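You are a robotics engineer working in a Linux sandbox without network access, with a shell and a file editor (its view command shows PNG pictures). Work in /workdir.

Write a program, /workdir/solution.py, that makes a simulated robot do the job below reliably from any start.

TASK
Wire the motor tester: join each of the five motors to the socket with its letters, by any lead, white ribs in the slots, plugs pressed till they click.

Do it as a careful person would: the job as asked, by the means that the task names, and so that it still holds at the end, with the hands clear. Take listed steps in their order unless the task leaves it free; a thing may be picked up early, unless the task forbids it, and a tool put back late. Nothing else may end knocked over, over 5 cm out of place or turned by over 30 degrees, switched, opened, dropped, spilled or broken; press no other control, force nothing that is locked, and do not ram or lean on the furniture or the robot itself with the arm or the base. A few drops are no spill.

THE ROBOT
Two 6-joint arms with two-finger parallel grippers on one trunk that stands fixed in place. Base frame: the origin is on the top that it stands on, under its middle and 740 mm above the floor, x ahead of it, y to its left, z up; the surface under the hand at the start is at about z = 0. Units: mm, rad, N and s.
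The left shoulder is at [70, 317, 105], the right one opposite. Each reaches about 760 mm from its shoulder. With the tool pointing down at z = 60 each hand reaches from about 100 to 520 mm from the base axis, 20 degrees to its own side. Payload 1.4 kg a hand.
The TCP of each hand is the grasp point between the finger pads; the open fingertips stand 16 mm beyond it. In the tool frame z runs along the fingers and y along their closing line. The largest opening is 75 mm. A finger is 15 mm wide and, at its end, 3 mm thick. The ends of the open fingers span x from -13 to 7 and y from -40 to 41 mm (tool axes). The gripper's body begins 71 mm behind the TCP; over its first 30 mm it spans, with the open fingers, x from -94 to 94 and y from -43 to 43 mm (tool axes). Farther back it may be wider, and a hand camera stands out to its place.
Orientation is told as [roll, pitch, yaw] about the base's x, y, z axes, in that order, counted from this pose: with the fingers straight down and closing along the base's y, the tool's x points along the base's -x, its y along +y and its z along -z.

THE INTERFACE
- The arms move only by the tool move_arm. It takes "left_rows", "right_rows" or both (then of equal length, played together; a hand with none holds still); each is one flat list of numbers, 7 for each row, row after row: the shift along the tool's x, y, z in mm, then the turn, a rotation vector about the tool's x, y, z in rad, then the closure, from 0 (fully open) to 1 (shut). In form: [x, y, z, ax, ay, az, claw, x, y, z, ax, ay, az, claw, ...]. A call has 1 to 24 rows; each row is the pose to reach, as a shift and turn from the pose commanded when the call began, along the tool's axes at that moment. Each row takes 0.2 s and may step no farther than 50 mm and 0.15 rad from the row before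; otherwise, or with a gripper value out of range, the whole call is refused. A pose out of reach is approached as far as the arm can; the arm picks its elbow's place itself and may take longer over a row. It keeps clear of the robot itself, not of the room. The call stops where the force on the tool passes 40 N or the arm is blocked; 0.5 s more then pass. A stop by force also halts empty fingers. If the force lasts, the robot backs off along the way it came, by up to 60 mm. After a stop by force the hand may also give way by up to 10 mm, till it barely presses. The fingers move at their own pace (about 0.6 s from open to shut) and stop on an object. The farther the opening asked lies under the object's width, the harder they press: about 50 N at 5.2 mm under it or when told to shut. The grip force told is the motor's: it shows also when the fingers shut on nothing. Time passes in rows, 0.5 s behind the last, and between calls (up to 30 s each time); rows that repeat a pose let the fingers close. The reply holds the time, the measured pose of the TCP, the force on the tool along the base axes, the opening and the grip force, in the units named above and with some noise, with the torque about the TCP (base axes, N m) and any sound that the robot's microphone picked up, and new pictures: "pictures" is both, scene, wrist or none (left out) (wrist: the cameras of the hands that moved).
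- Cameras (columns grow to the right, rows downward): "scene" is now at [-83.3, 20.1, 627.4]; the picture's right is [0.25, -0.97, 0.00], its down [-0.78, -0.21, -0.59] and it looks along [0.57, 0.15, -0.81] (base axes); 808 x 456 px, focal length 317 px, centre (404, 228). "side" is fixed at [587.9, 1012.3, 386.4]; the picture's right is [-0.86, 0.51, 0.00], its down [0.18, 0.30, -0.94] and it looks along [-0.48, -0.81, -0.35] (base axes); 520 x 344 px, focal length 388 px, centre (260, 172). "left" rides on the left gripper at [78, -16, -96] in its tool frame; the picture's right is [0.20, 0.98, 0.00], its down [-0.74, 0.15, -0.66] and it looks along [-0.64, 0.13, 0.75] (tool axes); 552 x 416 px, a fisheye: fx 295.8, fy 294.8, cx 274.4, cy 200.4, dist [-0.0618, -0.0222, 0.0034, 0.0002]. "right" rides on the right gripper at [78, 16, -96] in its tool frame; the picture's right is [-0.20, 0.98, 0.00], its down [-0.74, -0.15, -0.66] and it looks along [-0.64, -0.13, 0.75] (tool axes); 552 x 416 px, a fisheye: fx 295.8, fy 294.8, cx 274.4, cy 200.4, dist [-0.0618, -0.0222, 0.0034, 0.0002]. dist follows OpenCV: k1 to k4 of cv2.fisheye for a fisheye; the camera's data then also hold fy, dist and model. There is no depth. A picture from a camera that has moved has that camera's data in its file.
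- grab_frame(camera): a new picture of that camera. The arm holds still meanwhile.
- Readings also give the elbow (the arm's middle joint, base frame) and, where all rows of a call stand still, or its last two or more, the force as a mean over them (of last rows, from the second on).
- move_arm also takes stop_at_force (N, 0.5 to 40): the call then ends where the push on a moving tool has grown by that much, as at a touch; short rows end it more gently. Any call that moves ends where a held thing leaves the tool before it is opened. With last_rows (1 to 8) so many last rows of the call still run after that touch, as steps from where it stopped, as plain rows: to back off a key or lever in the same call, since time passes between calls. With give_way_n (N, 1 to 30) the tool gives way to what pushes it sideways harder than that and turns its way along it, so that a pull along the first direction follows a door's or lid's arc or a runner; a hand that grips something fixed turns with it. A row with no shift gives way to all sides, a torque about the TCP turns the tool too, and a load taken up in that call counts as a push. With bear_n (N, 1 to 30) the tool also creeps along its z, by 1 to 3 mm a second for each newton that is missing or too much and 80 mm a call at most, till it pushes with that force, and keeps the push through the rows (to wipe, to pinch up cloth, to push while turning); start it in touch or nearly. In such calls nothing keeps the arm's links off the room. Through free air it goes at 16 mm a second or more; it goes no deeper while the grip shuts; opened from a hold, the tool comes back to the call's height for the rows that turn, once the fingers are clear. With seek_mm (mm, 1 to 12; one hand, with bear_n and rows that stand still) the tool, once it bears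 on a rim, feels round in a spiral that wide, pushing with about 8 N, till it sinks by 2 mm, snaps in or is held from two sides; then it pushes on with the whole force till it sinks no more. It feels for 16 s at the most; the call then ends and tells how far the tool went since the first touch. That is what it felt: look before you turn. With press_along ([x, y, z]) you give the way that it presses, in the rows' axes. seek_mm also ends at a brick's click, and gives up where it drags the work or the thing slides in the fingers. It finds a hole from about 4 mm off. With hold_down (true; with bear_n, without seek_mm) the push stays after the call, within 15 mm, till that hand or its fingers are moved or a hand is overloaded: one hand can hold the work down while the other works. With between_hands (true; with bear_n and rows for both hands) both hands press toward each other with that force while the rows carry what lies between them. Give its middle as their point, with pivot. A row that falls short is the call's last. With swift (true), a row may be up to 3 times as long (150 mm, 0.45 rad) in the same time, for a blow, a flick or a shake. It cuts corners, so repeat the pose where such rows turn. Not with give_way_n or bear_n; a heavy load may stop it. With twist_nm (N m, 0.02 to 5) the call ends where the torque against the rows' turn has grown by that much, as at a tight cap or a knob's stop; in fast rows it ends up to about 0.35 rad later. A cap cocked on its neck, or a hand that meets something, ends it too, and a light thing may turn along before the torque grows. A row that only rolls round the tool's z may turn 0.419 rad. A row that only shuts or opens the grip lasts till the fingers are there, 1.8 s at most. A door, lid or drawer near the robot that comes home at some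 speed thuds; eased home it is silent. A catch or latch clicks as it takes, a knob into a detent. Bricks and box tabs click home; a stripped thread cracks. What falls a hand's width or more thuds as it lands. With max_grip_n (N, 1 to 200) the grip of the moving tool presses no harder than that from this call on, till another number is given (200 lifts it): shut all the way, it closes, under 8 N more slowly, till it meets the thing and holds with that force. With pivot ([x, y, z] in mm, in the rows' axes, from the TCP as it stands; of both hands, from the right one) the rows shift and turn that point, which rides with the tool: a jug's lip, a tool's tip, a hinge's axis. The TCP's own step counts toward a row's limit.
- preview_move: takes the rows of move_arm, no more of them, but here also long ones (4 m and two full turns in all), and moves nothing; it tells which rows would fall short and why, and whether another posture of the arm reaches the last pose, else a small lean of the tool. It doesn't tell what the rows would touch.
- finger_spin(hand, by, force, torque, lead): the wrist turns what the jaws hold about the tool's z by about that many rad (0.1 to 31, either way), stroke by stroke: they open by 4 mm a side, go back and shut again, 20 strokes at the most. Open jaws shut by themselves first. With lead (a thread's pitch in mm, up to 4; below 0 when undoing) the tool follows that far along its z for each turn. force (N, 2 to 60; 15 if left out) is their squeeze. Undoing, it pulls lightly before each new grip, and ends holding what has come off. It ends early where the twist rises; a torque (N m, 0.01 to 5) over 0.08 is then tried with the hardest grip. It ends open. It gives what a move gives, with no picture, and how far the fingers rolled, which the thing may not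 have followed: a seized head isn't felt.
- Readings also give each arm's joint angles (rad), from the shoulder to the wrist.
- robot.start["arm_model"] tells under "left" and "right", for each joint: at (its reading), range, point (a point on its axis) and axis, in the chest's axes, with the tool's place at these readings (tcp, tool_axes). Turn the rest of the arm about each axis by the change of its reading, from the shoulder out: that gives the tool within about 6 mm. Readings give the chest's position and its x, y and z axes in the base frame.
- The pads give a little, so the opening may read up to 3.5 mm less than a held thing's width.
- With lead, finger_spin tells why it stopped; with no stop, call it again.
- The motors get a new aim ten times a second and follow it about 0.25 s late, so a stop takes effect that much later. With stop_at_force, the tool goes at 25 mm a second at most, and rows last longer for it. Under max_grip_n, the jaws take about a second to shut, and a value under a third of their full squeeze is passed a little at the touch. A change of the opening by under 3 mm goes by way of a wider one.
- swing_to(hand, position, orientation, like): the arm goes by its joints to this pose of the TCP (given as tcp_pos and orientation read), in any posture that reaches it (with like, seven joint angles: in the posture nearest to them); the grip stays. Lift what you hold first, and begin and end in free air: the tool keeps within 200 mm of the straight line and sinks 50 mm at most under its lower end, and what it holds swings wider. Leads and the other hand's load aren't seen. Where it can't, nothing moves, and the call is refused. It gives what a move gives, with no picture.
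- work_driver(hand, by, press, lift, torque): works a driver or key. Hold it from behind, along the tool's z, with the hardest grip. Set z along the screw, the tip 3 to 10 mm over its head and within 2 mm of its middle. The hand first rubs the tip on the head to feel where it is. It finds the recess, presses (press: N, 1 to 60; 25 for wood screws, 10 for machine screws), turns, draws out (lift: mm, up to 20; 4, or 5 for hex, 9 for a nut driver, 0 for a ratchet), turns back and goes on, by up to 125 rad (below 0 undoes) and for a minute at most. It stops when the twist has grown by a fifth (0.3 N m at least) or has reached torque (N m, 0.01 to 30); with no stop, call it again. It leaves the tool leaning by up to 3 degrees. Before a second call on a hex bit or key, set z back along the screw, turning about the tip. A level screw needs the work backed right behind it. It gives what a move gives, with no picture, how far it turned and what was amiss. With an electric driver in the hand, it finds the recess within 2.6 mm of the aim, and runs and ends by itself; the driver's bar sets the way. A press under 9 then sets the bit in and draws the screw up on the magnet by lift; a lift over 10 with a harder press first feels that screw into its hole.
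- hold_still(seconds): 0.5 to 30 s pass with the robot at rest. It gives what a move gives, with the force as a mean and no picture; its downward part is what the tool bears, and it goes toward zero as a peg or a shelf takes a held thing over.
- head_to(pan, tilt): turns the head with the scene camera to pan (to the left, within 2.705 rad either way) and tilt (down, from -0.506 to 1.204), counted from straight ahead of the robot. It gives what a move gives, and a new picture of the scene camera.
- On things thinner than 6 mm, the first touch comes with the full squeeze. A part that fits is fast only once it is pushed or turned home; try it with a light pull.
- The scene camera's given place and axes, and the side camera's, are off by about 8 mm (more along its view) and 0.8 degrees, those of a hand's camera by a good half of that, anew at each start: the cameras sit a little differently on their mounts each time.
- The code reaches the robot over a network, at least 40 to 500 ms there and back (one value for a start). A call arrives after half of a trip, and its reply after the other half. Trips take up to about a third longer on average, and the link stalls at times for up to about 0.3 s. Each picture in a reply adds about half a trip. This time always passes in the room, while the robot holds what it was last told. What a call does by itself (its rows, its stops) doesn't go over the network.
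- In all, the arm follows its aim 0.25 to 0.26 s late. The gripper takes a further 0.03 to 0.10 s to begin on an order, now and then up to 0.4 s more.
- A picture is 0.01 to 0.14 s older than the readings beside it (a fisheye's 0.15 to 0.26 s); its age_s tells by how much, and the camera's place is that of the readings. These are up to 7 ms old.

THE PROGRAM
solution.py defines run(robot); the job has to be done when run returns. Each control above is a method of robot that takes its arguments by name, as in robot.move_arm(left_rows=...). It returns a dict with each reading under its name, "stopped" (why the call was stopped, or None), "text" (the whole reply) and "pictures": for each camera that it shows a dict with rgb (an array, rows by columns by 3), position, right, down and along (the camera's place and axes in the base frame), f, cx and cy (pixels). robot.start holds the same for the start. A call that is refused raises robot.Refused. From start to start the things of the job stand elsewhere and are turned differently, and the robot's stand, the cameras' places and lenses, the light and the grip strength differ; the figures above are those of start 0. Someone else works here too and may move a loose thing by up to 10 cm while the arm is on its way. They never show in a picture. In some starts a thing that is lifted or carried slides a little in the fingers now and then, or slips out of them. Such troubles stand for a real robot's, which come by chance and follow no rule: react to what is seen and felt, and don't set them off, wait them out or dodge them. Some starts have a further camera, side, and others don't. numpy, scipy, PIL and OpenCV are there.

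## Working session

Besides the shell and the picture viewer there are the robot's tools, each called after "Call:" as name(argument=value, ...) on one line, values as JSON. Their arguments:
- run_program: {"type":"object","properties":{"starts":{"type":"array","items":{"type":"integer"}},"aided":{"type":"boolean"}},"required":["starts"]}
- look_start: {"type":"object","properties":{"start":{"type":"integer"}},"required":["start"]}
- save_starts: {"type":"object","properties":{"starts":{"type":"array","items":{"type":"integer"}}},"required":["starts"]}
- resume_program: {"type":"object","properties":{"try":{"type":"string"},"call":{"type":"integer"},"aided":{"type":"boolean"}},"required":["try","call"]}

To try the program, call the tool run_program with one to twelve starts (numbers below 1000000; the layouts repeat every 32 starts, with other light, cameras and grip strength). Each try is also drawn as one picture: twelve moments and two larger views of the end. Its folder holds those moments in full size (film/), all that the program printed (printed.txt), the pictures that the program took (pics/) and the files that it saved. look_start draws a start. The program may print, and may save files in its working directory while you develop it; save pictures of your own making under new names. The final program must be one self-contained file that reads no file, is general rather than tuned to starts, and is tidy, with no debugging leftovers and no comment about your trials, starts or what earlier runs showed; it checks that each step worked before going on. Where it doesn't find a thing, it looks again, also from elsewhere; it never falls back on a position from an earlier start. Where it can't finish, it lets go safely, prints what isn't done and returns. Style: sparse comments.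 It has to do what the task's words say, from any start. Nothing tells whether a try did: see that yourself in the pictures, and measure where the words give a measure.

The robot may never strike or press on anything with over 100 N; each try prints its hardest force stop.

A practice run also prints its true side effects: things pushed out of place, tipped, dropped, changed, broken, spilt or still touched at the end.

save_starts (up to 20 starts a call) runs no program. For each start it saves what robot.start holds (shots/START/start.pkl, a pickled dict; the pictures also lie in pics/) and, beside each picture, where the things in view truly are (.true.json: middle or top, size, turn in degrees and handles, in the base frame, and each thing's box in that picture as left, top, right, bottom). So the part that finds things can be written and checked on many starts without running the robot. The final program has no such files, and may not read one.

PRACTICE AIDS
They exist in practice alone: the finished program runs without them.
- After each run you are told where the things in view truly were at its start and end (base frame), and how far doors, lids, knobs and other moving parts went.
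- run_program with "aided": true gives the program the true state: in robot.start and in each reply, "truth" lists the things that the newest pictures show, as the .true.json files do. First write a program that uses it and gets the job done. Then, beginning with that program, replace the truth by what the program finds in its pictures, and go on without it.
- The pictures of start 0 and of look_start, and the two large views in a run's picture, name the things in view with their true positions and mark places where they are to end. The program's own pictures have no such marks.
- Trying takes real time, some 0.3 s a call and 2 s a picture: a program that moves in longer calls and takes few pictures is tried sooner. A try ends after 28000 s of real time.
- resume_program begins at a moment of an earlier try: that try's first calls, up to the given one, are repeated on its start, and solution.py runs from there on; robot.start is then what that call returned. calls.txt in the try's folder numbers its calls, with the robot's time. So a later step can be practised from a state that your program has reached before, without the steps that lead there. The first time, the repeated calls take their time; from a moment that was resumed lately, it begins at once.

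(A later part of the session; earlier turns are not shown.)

```bash
cd /workdir; ls; wc -l src/*.py
```

```text
L
T
X
at.py
b.sh
ba.pkl
ba.py
ba2.pkl
ba2.py
boards.pkl
coll.pkl
coll2.pkl
d023.pkl
dev.py
e36.py
ed.py
fitfinger.py
fitplug.py
fix023.pkl
full.py
held030.pkl
held035.pkl
lg.sh
lg2.py
lg3.py
lgo.sh
lgx.py
lp.sh
mk.sh
mk023.py
obs.pkl
obs023.pkl
pics
recs.pkl
runs
shots
show.py
snaps.py
solution.py
src
src_024
src_025
src_027
src_028
src_029
src_030
src_035
src_036
start0
t1.py
t10.py
t11.py
t12.py
t13.py
t14.py
t15.py
t16.py
t17.py
t18.py
t19.py
t2.py
t20.py
t21.py
t22.py
t23.py
t24.py
t25.py
t26.py
t27.py
t28.py
t29.py
t3.py
t30.py
t31.py
t32.py
t33.py
t34.py
t35.py
t36.py
t37.py
t38.py
t39.py
t4.py
t40.py
t41.py
t42.py
t43.py
t44.py
t45.py
t46.py
t47.py
t48.py
t49.py
t5.py
t50.py
t51.py
t52.py
t53.py
t54.py
t55.py
t6.py
t60.py
t61.py
t62.py
t63.py
t64.py
t65.py
t66.py
t67.py
t68.py
t7.py
t70.py
t71.py
t72.py
t73.py
t74.py
t75.py
t76.py
t8.py
t9.py
util.py
v
x_land.py
x_prev.py
    46 src/arm0.py
    33 src/base0.py
   181 src/board.py
    38 src/dbg.py
    40 src/exp0.py
    52 src/geo.py
     2 src/k0.py
   117 src/s0_geo.py
    85 src/s1_vis.py
   147 src/s2_board.py
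   284 src/s3_plug.py
   299 src/s4_arm.py
   217 src/s5_plan.py
   666 src/s6_job.py
   104 src/vis.py
    22 src/x0.py
    53 src/x1.py
    26 src/x2.py
    11 src/x3.py
    41 src/x4.py
  2464 total
```

```bash
cd /workdir; cat src/s6_job.py
```

```text
# ---------------------------------------------------------------- the job
LIGHT_GRIP, FIRM_GRIP = 5, 40
CLEAR_HEIGHT = 195.0
ATTEMPTS = 14
SURVEY = [((-45, 80, 150), 180), ((-45, -100, 150), 160), ((-70, -260, 140), 130), ((-70, 260, 140), 215), ((-20, 0, 130), 180)]
SEARCH = [((-10, 270, 150), 270), ((-10, -270, 150), 90), ((-110, 300, 150), 200), ((-110, -300, 150), 140), ((-45, 0, 190), 180),
          ((90, 110, 190), 200), ((90, -110, 190), 160), ((-150, 200, 150), 270), ((-150, -200, 150), 90)]
THROWS = [(-85, 235, 0), (-85, 255, 70), (-70, 285, 25), (-120, 225, 35), (-30, 280, 0), (-100, 270, 50)]
SWEEPS = [(0, 1, 0), None, (0, -1, 0), None, (0.9, 0, 0), (-0.9, 0, 0)]
UPRIGHT, FOLDED = rad([-8, 0, 8, 14]), rad(-57)
LANDING = np.array([-25.0, 245, 8])
END_SOCKETS = {1: ('motor', 0), -1: ('motor', 4)}


class Failed(Exception):
    """A step did not work; the plug has to be looked for again."""


class Awkward(Failed):
    """The loose plug can't be taken as it lies."""


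class Wiring:
    def __init__(self, robot):
        self.robot, self.marks = robot, landmarks({})
        self.seated, self.sightings, self.bench = {}, {colour: [] for colour in HUES}, None
        self.laid, self.pressed, self.throws = [], [], dict.fromkeys(HUES, 0)
        self.hold, self.carried, self.setbacks = None, None, 0
        self.find_tester()
        self.plan = Planner(self.arm, self.seated)
        self.calibrate()

    # ---- seeing
    def find_tester(self):
        """Place the tester roughly by the head's camera; where the arm hides it, the arm goes aside first."""
        score, board = search_board(self.robot.start['pictures']['scene'], self.marks)
        arm = self.arm = Arm(self.robot, board)
        pan, tilt = self.robot.start['head pan, tilt']
        if score < 1.4:
            arm.travel(arm.eased(inv(board) @ pose(leaning([-1, -1], 0), (170, 560, 200))), 200)
        for turn in (0, 0.25, 0.5, -0.2):
            if score < (1.0 if turn else 1.4):
                picture = self.robot.head_to(pan=pan + turn, tilt=tilt)['pictures']['scene']
                score, board = max((score, board), search_board(picture, self.marks), key=lambda b: b[0])
                dbg('board', score, board[:3, 3])
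        if score < 0.35:
            raise Failed('the tester is not in sight')
        arm.calibration = Calibration(arm.chain, board, arm.calibration.mount)

    def visit(self, place, angle, **options):
        G = self.arm.eased(pose(leaning(heading(rad(angle)), 0), place))
        self.arm.travel(G, CLEAR_HEIGHT if self.seated else 145, look=True, **options)

    def calibrate(self):
        """Look over the tester and the leads; fit the camera's mount and the arm's errors, and read the letters."""
        arm, c, shots, fixes = self.arm, self.arm.calibration, [], []
        for place, angle in SURVEY:
            self.visit(place, angle, width=30)
            shots.append((arm.q, arm.picture))
        colours = [b for b in (bench_colour(p['rgb']) for _, p in shots) if b is not None]
        self.bench = np.median(colours, 0)
        X, share = fit_fingers(arm.picture, np.max([p['rgb'] for _, p in shots], 0), inv(c.mount), arm.width, self.bench)
        if share > 0.5:
            c.first_mount = c.mount = inv(X)
        dbg('fingers', share, c.mount[:3, 3], self.bench)
        for k in [0, 1, 4, 2, 3] + list(range(5, 5 + len(SEARCH))):
            if k >= len(shots):
                self.visit(*SEARCH[(k - 1) % len(SEARCH)])
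                shots.append((arm.q, arm.picture))
            q, picture = shots[k]
            reach, doubt = (30, (15, 0.07)) if len(fixes) < 2 else (12, (6, 0.03))
            fix = track_board(picture, inv(c.tool(q) @ c.mount), self.marks, reach, doubt)
            dbg('  cal', k, fix and fix[2], fix and untwist(inv(c.tool(q) @ c.mount) @ inv(fix[0])) * [1, 1, 1, 57, 57, 57])
            if fix and fix[2] >= 6:
                c.add(q, *fix[:2])
                fixes.append((picture, fix[0]))
            self.names = read_names(fixes) if k >= 3 and k != 4 and len(fixes) >= 3 else None
            if self.names:
                break
        else:
            raise Failed("the tester's letters can't be read")
        self.marks = landmarks(self.names)
        for q, picture in shots:
            self.note(View(picture, c.tool(q) @ c.mount, self.bench, finger_hulls(picture, inv(c.mount), arm.width)))

    def sockets_of(self, colour):
        return [s for s, c in self.seated.items() if c == colour]

    def anchor(self, colour):
        return next((SOCKETS[s] for s in self.sockets_of(colour)), None)

    def note(self, view):
        """Remember where loose plugs show in this view, and forget the places that it shows empty."""
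        eye = view.C[:3, 3]
        for colour, places in self.sightings.items():
            taken = view.pixels(np.array([seated_pose(s)[:3, 3] + 5 * UP for s in self.sockets_of(colour)]).reshape(-1, 3))
            if len(taken) == 2:
                places.clear()
                continue
            found = [p for p in view.patches(colour) if abs(p[0]) < 300 and abs(p[1]) < 440 and p[1] > self.arm.foot[1] - 490
                     and not (norm(taken - view.pixels(p), axis=1) < 14 * view.cam['f'] / norm(p - eye)).any()]
            kept = [o for o in places if all(norm(o - p) > 24 for p in found) and not (view.shows(o) and norm(o - eye) < 330)]
            places[:] = found + kept

    def view(self, held=False, touching=False):
        """The last picture, placed by the tester where that shows; with the tool's pose by the same reckoning."""
        arm, c = self.arm, self.arm.calibration
        C = arm.tool @ c.mount
        fix = track_board(arm.picture, inv(C), self.marks, 4, (1.5, 0.008)) or track_board(arm.picture, inv(C), self.marks, 9, (4, 0.02))
        dbg('   fix', fix and fix[2], fix and untwist(inv(C) @ inv(fix[0])) * [1, 1, 1, 57, 57, 57], 'call', ncall())
        if fix and fix[2] >= 4 and not touching:
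            c.add(arm.q, *fix[:2])
        self.seen_tool = inv(fix[0]) @ inv(c.mount) if fix else arm.tool
        if not touching:
            self.correction = arm.tool @ inv(self.seen_tool)
        view = View(arm.picture, arm.tool @ c.mount, self.bench, finger_hulls(arm.picture, inv(c.mount), arm.width))
        if not held:
            self.note(view)
        return view

    def see_hold(self, colour, guesses):
        """How the plug sits in the fingers in the last picture."""
        arm = self.arm
        if not 10 < arm.width < 17.5:
            raise Failed(f'the fingers stand {arm.width} mm apart')
        mount = arm.calibration.mount
        view = View(arm.picture, mount, self.bench, finger_hulls(arm.picture, inv(mount), arm.width, (-1,)))
        hold, match = fit_hold(view, colour, guesses)
        if match < 0.6:
            wider = fit_hold(view, colour, guesses[0].nearby((0, -7, 7), (0, -0.4, 0.4, 0.8)))
            hold, match = wider if wider[1] > match + 0.12 else (hold if match > 0.45 else guesses[0], match)
        dbg('  held', hold.middle, round(deg(hold.swing)), hold.roll, round(match, 2), 'w', arm.width, arm.reply['left_finger_force'], truth(self, colour), true_hold(self, colour))
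        snap(view, hold.pose, f'held {match:.2f}', self, colour)
        if match < 0.2:
            raise Failed('no plug shows between the fingers')
        self.hold, self.carried = hold, colour
        return hold

    def examine(self, colour, p):
        """(pose, views) of the loose plugs of this colour about p, from close by and from more sides till the rib shows."""
        arm, views, guesses = self.arm, [], []
        outward = np.sign(p[1]) if p[0] > -60 else np.sign(arm.foot[1] - p[1])
        towards = first = unit([-1, 0.3 * outward, 0]) if p[0] > -60 else unit(arm.foot - p * [1, 1, 0])
        if self.sockets_of(colour) and abs(p[1]) > 140:
            outward = -np.sign(p[1])
            towards = first = unit([-0.3, -outward, 0])
        for look in range(3):
            G = self.plan.lookout(p, towards)
            if G is None:
                break
            near = norm((G - arm.tool)[:2, 3]) < 60 and G[:3, 0] @ arm.tool[:3, 0] > 0.85 or not self.seated
            arm.travel(G, max(G[2, 3] + 30, 120) if near else CLEAR_HEIGHT, width=70, look=True)
            self.sightings[colour] = [o for o in self.sightings[colour] if norm(o - p) > 30]
            before = list(self.sightings[colour])
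            view = self.view()
            spots = [o for o in self.sightings[colour] if not any(o is b for b in before) and norm(o - p) < (45 if views else 130)]
            spots = sorted(spots, key=lambda o: norm(o - p))[:1 if views else 2]
            if not spots and not views:
                dbg('  nothing at', p, truth(self, colour))
                break
            views = [view] + views if spots else views
            found = [identify_plug(views, colour, guess_plug(view, colour, o) + guesses) for o in spots]
            for f in found:  # dbg
                P, m = f[0]  # dbg
                dbg('  plug', P[:3, 3], 'nose', P[:3, 2], 'rib', P[:3, 0], round(m, 2), [round(v.rib_evidence(colour, P), 2) for v in views], truth(self, colour)); snap(view, P, f'plug{look} {m:.2f}', self, colour)
            sure = [(f[0][0], views) for f in found if plain_to_see(views, colour, f)]
            if sure:
                return sure
            if found:
                P, match = found[0][0]
                p, guesses = P[:3, 3], distinct_axes(found[0])
            if match < 0.3:
                break
            if look == 2 and match > 0.5:
                return [(P, views)]
            if match < 0.6:
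                views, guesses = views[1:], []
            towards = rot([0, 0, -outward * rad((70, -70, 0)[look])]) @ first
            if views and abs(P[2, 0]) < 0.8 and all(unit(v.C[:3, 3] - p) @ P[:3, 0] < 0.3 for v in views):
                towards = unit(P[:3, 0] * [1, 1, 0])
        self.sightings[colour] = [o for o in self.sightings[colour] if norm(o - p) > 30]
        return []

    def find(self, colour, anchor):
        """Loose plugs of this colour: first where they were last seen, then anywhere."""
        centre = anchor if anchor is not None else np.mean(self.sightings[colour] or [np.zeros(3)], 0)
        for place in [None] + sorted(SEARCH, key=lambda s: norm((s[0] - centre)[:2])):
            if place:
                self.visit(*place, width=70)
                self.view()
            for _ in range(3):
                likely = [p for p in self.sightings[colour] if anchor is None or norm(p - anchor) < 380]
                found = likely and self.examine(colour, likely[0])
                if found:
                    return found
        raise Failed(f'no loose {colour} plug is in sight')

    def rise(self, view, socket):
        """How far (mm) the plug in this socket stands above its seat, and how well it matches."""
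        P, colour = seated_pose(socket), self.seated[socket]
        fits = [fit_plug([view], colour, lambda x: shifted(P, x + start * UP), np.zeros(3), lambda x: x * [2, 2, 0.05]) + (start,)
                for start in (0, 5)]
        x, match, start = max(fits, key=lambda f: f[1])
        dbg('  rise', socket, x + start * UP, round(match, 2), truth(self, colour)); snap(view, shifted(P, x + start * UP), f'seat {match:.2f}', self, colour)
        return x[2] + start, match

    # ---- handling
    def follow_plug(self, colour, P, afloat):
        """The pose, in the last picture, of the plug that was at P."""
        view = self.view()
        spots = [o for o in view.patches(colour) if norm(o - P[:3, 3]) < 30]

        def best(starts):
            return max((refit_plug([view], colour, S, (0.05, 0.05, 0.05, 10, 10, 14), 2.0, afloat=afloat) for S in starts),
                       key=lambda f: f[1])
        Q, match = best([P] + [slid(view, pose(P[:3, :3], o), P[2, 3]) for o in spots])
        if match < 0.8 and spots:
            turned = [pose(P[:3, :3] @ rot(sign * 0.35 * e), spots[0]) for e in np.eye(3) for sign in (1, -1)]
            Q, match = max((Q, match + 0.03), best(slid(view, S, P[2, 3] - 2) for S in turned), key=lambda f: f[1])
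        dbg('  near', Q[:3, 3], Q[:3, 2], Q[:3, 0], round(match, 2), 'gap', round(height_over_support(Q), 1), truth(self, colour))
        snap(view, Q, f'near {match:.2f}', self, colour)
        if match < 0.45:
            raise Failed('the plug is not where it was')
        return Q

    def pick(self, colour, P, views, grasp):
        """Take the plug lightly, looking again on the way down, for the hand may push its lead. Whether its rib was seen."""
        arm, gap = self.arm, height_over_support(P)
        afloat = gap if gap > 4 and len(views) > 1 else 0.0
        heights, planned = [36, 12], P
        for look in range(6):
            _, G, hold, skew = grasp
            same = self.plan.grasp_pose(P, hold.swing, hold.roll, skew)
            if same and norm(untwist(inv(planned) @ P) * np.repeat([1, 30], 3)) < 5:
                G, hold, _ = same
            else:
                planned, grasp = P, self.plan.grasp(P, hold.roll, SWINGS[SWINGS * hold.swing >= 0], arm.tool)
                if grasp is None or grasp.tool[:3, 0] @ arm.tool[:3, 0] < 0.7:
                    raise Failed('the plug has moved to where it cannot be taken this way')
                _, G, hold, skew = grasp
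            if not heights:
                break
            above = shifted(G, heights.pop(0) * way_out(G))
            if look == 0:
                arm.travel(above, max(above[2, 3] + 35, arm.tool[2, 3]), width=40, look=True)
            else:
                arm.go([above], step=10, width=32, look=True)
            Q = self.follow_plug(colour, P, afloat)
            if not heights and look < 3 and norm(apply(Q, [0, 0, -14]) - apply(P, [0, 0, -14])) > 4:
                heights = [8]
            P = Q
        self.sightings[colour].insert(0, P[:3, 3])
        low = shifted(G, -1.0 * UP)
        arm.go([low], step=5, width=32 if skew else 28, free=False)
        arm.settle(low, 1.8, free=False)
        dbg('  down', (arm.tool - G)[:3, 3], hold.middle, round(deg(hold.swing)), 'axis', G[:3, 2], arm.reply['left_contact_force'], truth(self, colour))
        dbg('  skew', round(deg(skew)))
        if norm((arm.tool - G)[:3, 3]) > 6:
            raise Failed('something is in the way of the hand')
        arm.grip(0, max_grip_n=LIGHT_GRIP)
        if arm.width > 17.5:
            dbg('  stalled', arm.width)
            arm.go([shifted(arm.tool, 1.5 * UP)], free=False)
            arm.grip(0)
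        if not 10 < arm.width < 17.5:
            raise Failed(f'the fingers closed to {arm.width} mm')
        G = arm.tool
        middle = apply(inv(pose(rot(-skew * UP) @ G[:3, :3], G[:3, 3])), P[:3, 3])
        arm.go([arm.eased(shifted(G, 35 * UP))], step=12, look=True)
        self.sightings[colour] = [o for o in self.sightings[colour] if norm(o - P[:3, 3]) > 24]
        roll, even = hold.roll, -1.8 < arm.width + 0.5 - hold.width < 1.8 + 10 * abs(skew)
< truncated lines 272-375 >
...ng + rad(4) * (hold.roll % 2), min(swings), max(swings))
        R = SOCKET_AXES @ Hold(hold.middle, swing, hold.roll).pose[:3, :3].T
        return self.correction @ pose(R, p - R @ hold.nose)

    def feel_rim(self, colour, rim, swings):
        """Rest the nose on the socket's wall. That tells its distance from the camera, which pictures tell poorly."""
        arm = self.arm
        wall = rim + ([5.8, 0, 0] if self.hold.roll % 2 else [0, 8, 0])
        low = self.nose_at(wall - 6 * UP, swings)
        arm.go([shifted(low, 14 * UP), low], step=[10, 4], free=False, look=True)
        if (arm.tool - low)[2, 3] < 2:
            arm.sink(4, look=True)
        self.measure(colour, touching=True)
        eye = arm.calibration.mount[:3, 3]
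        start, nose = apply(self.seen_tool, [eye, self.hold.nose])
        excess = (rim[2] - 0.6 - nose[2]) / unit(nose - start)[2]
        self.hold = self.hold.at_range(eye, norm(self.hold.nose - eye) + np.clip(excess, -8, 8))
        dbg('  felt', round(excess, 1), 'lag', (arm.tool - low)[:3, 3], 'nose', apply(self.seen_tool, self.hold.nose) - wall, 'mid', apply(self.seen_tool, self.hold.middle) - rim, truth(self, colour))

    def centre(self, colour, rim, swings, sweep):
        """Bring the nose just over the socket; gives its height. A sweep across the rim pushes off a lead that lies there."""
        arm, lag = self.arm, None
        if sweep is not None:
            start, end = (self.nose_at(rim + np.multiply(d, sweep) + 1.5 * UP, swings) for d in (-23, 14))
            arm.go([shifted(arm.tool, 10 * UP), shifted(start, 10 * UP), start], step=[10, 12, 5])
            arm.settle(start, 1.0)
            arm.go([end], step=6, free=False)
        for _ in range(4):
            if sweep is None:
                lag = arm.creep(self.nose_at(rim + 3 * UP, swings), lag)
            else:
                arm.go([self.nose_at(rim + 2 * UP, swings)], step=5, look=True)
            self.measure(colour)
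            miss = apply(self.seen_tool, self.hold.nose) - rim
            dbg('  miss', miss, sweep)
            if norm(miss[:2]) < 1.2 and miss[2] > (0.5 if sweep is None else -3):
                break
        return miss[2]

    def approach(self, colour, hover):
        if self.sockets_of(colour):
            self.arm.travel(hover, CLEAR_HEIGHT, look=True)
        else:
            self.trail(colour, hover)

    def press_in(self, colour, socket, swings, presses):
        """Centre the held plug over the socket, let it in gently, and press; whether it clicked.

        Where it stays on the rim, a lead may lie there: it is swept off, or the plug comes down anew from high up.
        """
        arm, sweeps, sweep = self.arm, list(SWEEPS), None
        rim = SOCKETS[socket] + [0, (0, 1.6, 0, -1.6)[self.hold.roll], 0]  # from its narrow side the rounded nose looks short
        arm.grip(0, max_grip_n=FIRM_GRIP)
        self.correction = np.eye(4)
        self.approach(colour, self.nose_at(rim + 16 * UP, swings))
        while presses:
            self.measure(colour)
            if not fits(self.hold.swing, swings, 12):
                break
            self.feel_rim(colour, rim, swings)
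            arm.sink(self.centre(colour, rim, swings, sweep) + 7, rest=1)
            depth = rim[2] - apply(inv(self.correction) @ arm.tool, self.hold.nose)[2]
            dbg('  light', round(depth, 1), arm.reply['left_contact_force'])
            if depth > 2.0 and self.press([self.nose_at(rim - d * UP, swings) for d in (7, 10)], [8, 15]):
                dbg('  pressed', True, apply(inv(self.correction) @ arm.tool, self.hold.nose) - rim, arm.reply['left_contact_force'], truth(self, colour))
                self.seated[socket] = colour
                self.release(socket)
                return True
            dbg('  pressed', False, apply(inv(self.correction) @ arm.tool, self.hold.nose) - rim, arm.reply['left_contact_force'], truth(self, colour))
            hover = self.nose_at(rim + 16 * UP, swings)
            arm.go([arm.tool, self.nose_at(rim + 4 * UP, swings), hover], step=8, look=True)
            if depth > 2.0 or not sweeps:
                presses, sweep = presses - 1, None
            else:
                sweep = sweeps.pop(0)
                if sweep is None:
                    self.approach(colour, hover)
        return False

    def release(self, socket):
        self.arm.go([self.arm.tool], forces=[-3 * UP], step=8)
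        self.arm.pops += self.rise(self.let_go(), socket)[1] < 0.25

    def take_hold(self, socket, swing):
        """Grip the plug that stands in this socket; the fingers come in from behind, under the arch of its lead."""
        arm, hold = self.arm, Hold.by_tail(swing, 0)
        G = seated_pose(socket) @ inv(hold.pose)
        arm.travel(arm.eased(shifted(G, [12, 0, 26])), CLEAR_HEIGHT, width=34, look=True)
        if self.rise(self.view(), socket)[1] < 0.25:
            del self.seated[socket]
            raise Failed('the plug is no longer in its socket')
        G = self.correction @ G
        arm.go([shifted(G, 18 * UP), G], step=8, width=28)
        arm.settle(G, 1.5)
        hold = Hold(apply(inv(arm.tool) @ self.correction, seated_pose(socket)[:3, 3]), swing, 0)
        arm.grip(0, max_grip_n=FIRM_GRIP)
        if not 13.5 < arm.width < 17.5:
            raise Failed(f'the fingers closed to {arm.width} mm')
        return hold

    def pull(self, socket, swings=()):
        """Draw the plug out of this socket, held with one of these swings if that can be."""
        arm, colour, here = self.arm, self.seated[socket], self.plan.swings(socket, 0)
        if not here:
            raise Failed('the socket is out of reach')
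        hold = self.take_hold(socket, middle_swing([s for s in here if swings and fits(s, swings)] or here))
        G, pops = arm.tool, arm.pops
        del self.seated[socket]
        self.hold, self.carried = hold, colour
        try:
            arm.go([shifted(G, 3 * UP), shifted(G, 14 * UP), shifted(G, 35 * UP)], step=[6, 6, 12], forces=[12 * UP, 6 * UP, 0 * UP], look=True)
        finally:
            if arm.pops == pops and arm.width < 10:
                self.seated[socket] = colour
            arm.pops = max(pops, arm.pops - 1)
        eye = arm.calibration.mount[:3, 3]
        self.hold = self.see_hold(colour, hold.nearby()).at_range(eye, norm(hold.nose - eye))

    def move(self, socket, target):
        colour, swings = self.seated[socket], self.plan.swings(target, 0)
        if not swings:
            raise Failed('the socket is out of reach')
        self.pull(socket, swings)
        if not self.press_in(colour, target, swings, 4):
            raise Failed('the plug does not click')

    def press_home(self, socket):
        """Press a seated plug down again; whether it had come loose."""
        self.take_hold(socket, middle_swing(self.plan.swings(socket, 0) or [0]))
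        clicks = self.arm.clicks
        self.arm.go([shifted(self.arm.tool, -3 * UP)], step=3, forces=[-16 * UP], rest=2)
        self.release(socket)
        return self.arm.clicks > clicks

    def twisted(self, colour, P, side):
        """Whether, with this plug in the end socket on that side, the lead's other plug would hang over the tester."""
        others = [o - P[:3, 3] for o in self.sightings[colour] if 25 < norm(o - P[:3, 3]) < 150]
        return bool(others) and min(others, key=norm) @ P[:3, 1] * side < 0

    def plug_in(self, colour, socket):
        """Seat a loose plug of this colour in the socket."""
        anchor = self.anchor(colour)
        found, side = self.find(colour, anchor), np.sign(SOCKETS[socket][1]) * (anchor is None)
        if all(self.twisted(colour, P, side) for P, _ in found):
            P = found[0][0]
            found += self.examine(colour, min((o for o in self.sightings[colour] if norm(o - P[:3, 3]) > 25), key=lambda o: norm(o - P[:3, 3])))
        options = [(self.plan.choose(P, socket), P, views) for P, views in found]
        options = [(grasp.cost + 1.5 * self.twisted(colour, P, side), grasp, P, views) for grasp, P, views in options if grasp]
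        if not options:
            raise Awkward('the plug is out of reach')
        cost, grasp, P, views = min(options, key=lambda o: o[0])
        dbg('  grasp', round(cost, 2), round(deg(grasp.hold.swing)), grasp.hold.roll, cost < 5)
        if anchor is not None and cost > 2.8 + 0.4 * self.throws[colour]:
            raise Awkward('the plug lies badly')
        self.plan.tried.append(grasp.tool)
        rib_seen = self.pick(colour, P, views, grasp)
        self.plan.tried.pop()
        wall = np.sign((SOCKETS[socket] if anchor is None else anchor)[1]) or 1
        for flip in (0, 2, 2) if self.hold.roll % 2 and not rib_seen else (0, 0):  # an unseen rib may be under the other finger
            self.hold = Hold(self.hold.middle, self.hold.swing, (self.hold.roll + flip) % 4)
            swings = self.plan.swings(socket, self.hold.roll)
            if not swings and self.stand_up(colour, UPRIGHT, wall):
                self.lay_down(fold=True)
                self.setbacks = 0
                raise Failed('the plug had to be turned over')
            if not (swings and self.stand_up(colour, swings, wall)):
                raise Failed('the plug is held the wrong way')
            if self.press_in(colour, socket, swings, 2):
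                return
        raise Failed('the plug does not click')

    def recover(self):
        """Put down what is in the hand, and get clear."""
        try:
            if self.hold and 10 < self.arm.width < 17.5:
                return self.lay_down()
        except (Failed, Blocked):
            pass
        try:
            self.let_go()
        except Blocked:
            pass

    def review(self):
        """Look at all plugs that are in, and press those that stand high or may be the ones heard to come loose.

        Tells whether all was in order.
        """
        arm, seen = self.arm, {socket: [] for socket in self.seated}
        loose, arm.pops = arm.pops, 0
        for y in (140, 70, 0, -70, -140):
            self.visit((-20, y, 185), 180, width=70)
            view = self.view()
            for socket in seen:
                if abs(SOCKETS[socket][1] - y) < 115:
                    seen[socket].append(self.rise(view, socket))
        rises = {s: np.median([r for r, match in f if match > max(m for _, m in f) - 0.2]) for s, f in seen.items()}
        missing = [s for s, f in seen.items() if max(match for _, match in f) < 0.25]
        dbg('  review', loose, missing, {s[0][0] + str(s[1]): round(float(r), 1) for s, r in rises.items()})
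        for socket in missing:
            del self.seated[socket]
        loose, in_order = loose - len(missing), not missing
        for socket in sorted(self.seated, key=rises.get, reverse=True):
            if loose > 0 or rises[socket] > 2.4 + self.pressed.count(socket):
                self.pressed.append(socket)
                loose, in_order = loose - self.press_home(socket), False
        return in_order

    def join(self, colour, motor, box, side):
        """Take the next step toward joining the motor to the box.

        The first plug waits in the motor at the end of the row, for only there does the second come to lie in the open.
        """
        held = self.sockets_of(colour)
        if any(self.seated.get(s, colour) != colour for s in (motor, box)):
            raise Failed('another lead is in the way')
        end = motor if motor in END_SOCKETS.values() else END_SOCKETS[side]
        if len(held) == 2:
            self.move(*(s for s in held if s not in (motor, box)), *(s for s in (motor, box) if s not in held))
        elif held and self.setbacks < 2:
            self.plug_in(colour, motor if box in held else box)
            if held == [motor]:
                self.press_home(motor)
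        elif self.seated.get(end, colour) != colour:
            self.pull(end)
            self.lay_down()
            return
        elif held:
            self.setbacks = 0
            self.move(held[0], end)
        else:
            self.plug_in(colour, end)
        self.setbacks = 0

    def assign(self):
        """(colour, motor, box, side) for each motor: the inner ones first, with the leads that lie where room is needed."""
        for place in sorted(SEARCH, key=lambda s: s[0][0]):
            if all(self.sightings.values()):
                break
            self.visit(*place)
            self.view()
        places = {colour: np.array(seen[:2] or [np.zeros(3)]) for colour, seen in self.sightings.items()}
        dbg({c: np.round(s).tolist() for c, s in self.sightings.items()}, 'foot', self.arm.foot)
        pairs = [[s for s in SOCKETS if self.names[s] == name] for name in NAMES]
        jobs = []
        for motor, box in sorted(pairs, key=lambda p: (p[0] in END_SOCKETS.values(), abs(SOCKETS[p[1]][1]), SOCKETS[p[1]][1])):
            side = int(np.sign(SOCKETS[motor if motor in END_SOCKETS.values() else box][1])) or 1
            colour = min(places, key=lambda c: norm(places[c] - LANDING * [1, side, 1], axis=1).min())
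            del places[colour]
            jobs.append((colour, motor, box, side))
        return jobs

    def wire(self):
        """Join all motors; gives the letters of those that are not joined."""
        jobs, reviewed = self.assign(), False
        failures = {job: 0 for job in jobs}
        while True:
            left = [job for job in jobs if set(self.sockets_of(job[0])) != set(job[1:3])]
            job = next((job for job in left if failures[job] < ATTEMPTS), None)
            dbg('==', job, self.sockets_of(job and job[0]), 't', self.arm.reply['clock'], 'call', ncall())
            if not job and reviewed and not self.arm.pops or sum(failures.values()) > 4 * ATTEMPTS:
                return [self.names[job[1]] for job in left]
            try:
                reviewed = False
                if not job or self.arm.pops:
                    reviewed = self.review()
                else:
                    self.join(*job)
            except (Failed, Blocked) as trouble:
                job = job or jobs[-1]
                # print(f'{self.names[job[1]]}, {job[0]} lead: {trouble}')  # restore
                dbg('  !!', trouble)
                failures[job] += 1
                self.setbacks += 1 + isinstance(trouble, Awkward)
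                if not isinstance(trouble, Awkward):
                    self.recover()

    def park(self):
        self.arm.travel(self.arm.eased(pose(leaning([-1, -1], 0), (-40, 290, 240))), 240)


def run(robot):
    try:
        job = Wiring(robot)
    except (Failed, Blocked) as trouble:
        return print('Nothing is wired:', trouble)
    try:  # dbg
        print('open', job.wire())
        job.park()
    except TimeUp: pass  # dbg
    except Exception: import traceback; dbg(traceback.format_exc()); print('CRASH')  # dbg
    finish(job)  # dbg
```

```bash
cd /workdir; sed -n 268,380p src/s6_job.py
```

```text
        middle = apply(inv(pose(rot(-skew * UP) @ G[:3, :3], G[:3, 3])), P[:3, 3])
        arm.go([arm.eased(shifted(G, 35 * UP))], step=12, look=True)
        self.sightings[colour] = [o for o in self.sightings[colour] if norm(o - P[:3, 3]) > 24]
        roll, even = hold.roll, -1.8 < arm.width + 0.5 - hold.width < 1.8 + 10 * abs(skew)
        ribs = {(roll + k) % 4: sum(v.rib_evidence(colour, rolled(P, k * np.pi / 2)) for v in views) for k in ([0] if even else [-1, 1])}
        roll = max(ribs, key=lambda r: ribs[r] + 0.5 * (G @ Hold(middle, hold.swing, r).pose)[:3, 0] @ P[:3, 0])
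        self.see_hold(colour, Hold(middle, hold.swing, roll).nearby())
        return ribs[roll] > 0.2

    def stand_up(self, colour, swings, side):
        """Turn the lightly held plug against the end motor on this side; whether it then has one of these swings."""
        arm, hold, inward, goal = self.arm, self.hold, WALLS[side][1], middle_swing(swings)
        for attempt in range(3):
            pivot = None if fits(hold.swing, swings) or hold.swing < goal else self.plan.pivot(hold, goal - rad(8) * (hold.roll % 2), side)
            if pivot is None:
                break
            arc, leans, expected = pivot
            push = 5 + 2 * attempt
            dbg('  pivot', 0, arc[0][:3, 3], inward, 'goal', round(deg(goal)), deg(np.array(swings))[[0, -1]], 'expect', expected.middle, round(deg(expected.swing)))
            arm.travel(shifted(arc[0], 3 * UP - 10 * inward), 0 if attempt else CLEAR_HEIGHT)
            arm.go(arc, step=[5, 6, 8, 8], forces=np.outer([0.6, 1, 1, 1], push * inward), rest=1, max_grip_n=LIGHT_GRIP)
            dbg('  first', push, (arm.tool - arc[-1])[:3, 3], truth(self, colour), true_hold(self, colour))
            if (arc[-1] - arm.tool)[:3, 3] @ inward > 3:
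                push *= 1.5
                arm.go(arc[-1:], step=8, forces=[push * inward], rest=1)
                dbg('  push', push, (arm.tool - arc[-1])[:3, 3], truth(self, colour))
            arm.go(leans, step=12, turn=0.1, forces=[0.8 * push * inward] * len(leans), rest=1)
            dbg('  wall', 0, (arm.tool - leans[-1])[:3, 3], deg(rotvec(leans[-1][:3, :3].T @ arm.tool[:3, :3])), truth(self, colour))
            low = shifted(leans[-1], (LEDGE - apply(leans[-1], expected.tip)[2]) * UP)
            arm.go([low], step=5, forces=[0.4 * push * inward - 0.8 * push * UP], rest=1)
            for _ in range(4):
                dbg('  tamp', (arm.tool - low)[:3, 3], true_hold(self, colour))
                if (arm.tool - low)[2, 3] < 2:
                    break
                arm.sink(min((arm.tool - low)[2, 3], 8), rest=1)
            away = shifted(leans[-1], -8 * inward)
            back = arm.eased(shifted(away, [-20, 0, 10] - (80 if self.seated else 0) * inward))
            arm.go([away, back], step=[10, 30], look=True)  # backward, so that the camera slips out from under any lead
            hold = self.see_hold(colour, expected.nearby((0, -4, 3), (0, 0.2)) + expected.nearby((0,), (-0.15, 0.45)) + expected.tilted((0.3, 0.55)))
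        return fits(hold.swing, swings)

    def lay_down(self, fold=False):
        """Put the held plug down; an upright one may be folded backward against the bench, which turns it over.

        A wholly loose lead is first let hang, so that it comes to lie another way.
        """
        arm, colour = self.arm, self.carried
        holds = [self.hold.swung(s) for s in np.linspace(self.hold.swing, FOLDED, 4)] if fold else [self.hold]
        avoid = [p for c, places in self.sightings.items() if c != colour for p in places[:2]] + self.laid[-3:]
        G = self.plan.resting_place(holds[-1], self.anchor(colour), avoid)
        if G is None:
            raise Failed('no place to lay the plug')
        dbg('  lay', G[:3, 3], G[:3, 0], fold)
        path = [shifted(G, G[:3, :3] @ (holds[-1].nose - hold.nose)) for hold in holds]
        above = shifted(path[0], 12 * UP)
        if self.sockets_of(colour):
            arm.travel(above, CLEAR_HEIGHT)
        else:
            aside = 70 * heading(rad(20 + 140 * len(self.laid) % 210)) * [1, np.sign(G[1, 3]), 0]
            arm.travel(arm.eased(pose(leaning(G[:3, 0] * [1, 1, 0], 0), G[:3, 3] + aside + 130 * UP)), 300)
            arm.go([above], step=25)
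        arm.go(path, step=6, forces=[fold * (unit(G[:3, 0] * [1, 1, 0]) - 4 * UP)] * len(path), rest=1)
        dbg('  laid', (arm.tool - G)[:3, 3], truth(self, colour), true_hold(self, colour))
        self.laid.append(apply(G, holds[-1].middle))
        self.sightings[colour].insert(0, self.laid[-1])
        self.let_go()

    def let_go(self):
        arm, self.hold = self.arm, None
        arm.grip(max(arm.width + 2, 28), max_grip_n=FIRM_GRIP)
        G = arm.tool
        arm.go([shifted(G, 25 * way_out(G)), arm.eased(shifted(G, 70 * way_out(G)))], step=[12, 25], look=True)
        return self.view()

    def trail(self, colour, hover):
        """Lift the held plug till its lead hangs free, and on the way to `hover` set the other plug down beside the tester."""
        arm, side = self.arm, [1, np.sign(hover[1, 3]), 1]
        x, y, turn = np.multiply(THROWS[self.throws[colour] % len(THROWS)], side)
        turned = [pose(rot(rad(turn) * share * UP) @ hover[:3, :3], (x, y, 145)) for share in (1, 0.8, 0.6, 0.4, 0)]
        down = next((G for G in turned if arm.reaches(arm.eased(G), 0.02)), turned[-1])
        while self.plan.clearance(apply(down, hand(16))) < 30 and down[0, 3] < -40:
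            down = shifted(down, [10, 0, 0])
        self.throws[colour] += 1
        self.sightings[colour] = [LANDING * side]
        dbg('  throw', down[:3, 3], arm.eased(down)[:3, 3])
        arm.go([arm.eased(shifted(M, (z - M[2, 3]) * UP)) for M, z in ((arm.tool, 200), (down, 310))], step=45, turn=0.14, rest=3)
        late = [pose(down[:3, :3], (down[:3, 3] + hover[:3, 3]) / 2)] if turn else []
        arm.go([arm.eased(M) for M in [down, *late, shifted(hover, 20 * UP)]] + [hover], step=[25] + [20] * len(late) + [20, 10], look=True)

    def press(self, poses, forces):
        """Push the held plug through these poses; whether it clicked."""
        arm, clicks = self.arm, self.arm.clicks
        arm.go(poses, step=4, forces=np.outer(forces, -UP), rest=1)
        if arm.clicks == clicks:
            arm.go(poses[-1:], step=4, forces=[-21 * UP], rest=1)
        return arm.clicks > clicks

    def measure(self, colour, touching=False):
        """Find the tester and the held plug in the last picture. The plug's distance from the camera is kept as it was."""
        eye, hold = self.arm.calibration.mount[:3, 3], self.hold
        self.view(True, touching)
        seen = self.see_hold(colour, hold.nearby((0,), (0, -0.2, 0.2)) + hold.nearby((-4, 4)) + hold.tilted((0.25,)))
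        self.hold = seen.at_range(eye, norm(hold.nose - eye))

    def nose_at(self, p, swings):
        """The tool pose that has the plug upright with its nose at p, as the last picture placed the tester."""
        hold = self.hold
        swing = np.clip(hold.swing + rad(4) * (hold.roll % 2), min(swings), max(swings))
        R = SOCKET_AXES @ Hold(hold.middle, swing, hold.roll).pose[:3, :3].T
        return self.correction @ pose(R, p - R @ hold.nose)

    def feel_rim(self, colour, rim, swings):
        """Rest the nose on the socket's wall. That tells its distance from the camera, which pictures tell poorly."""
```

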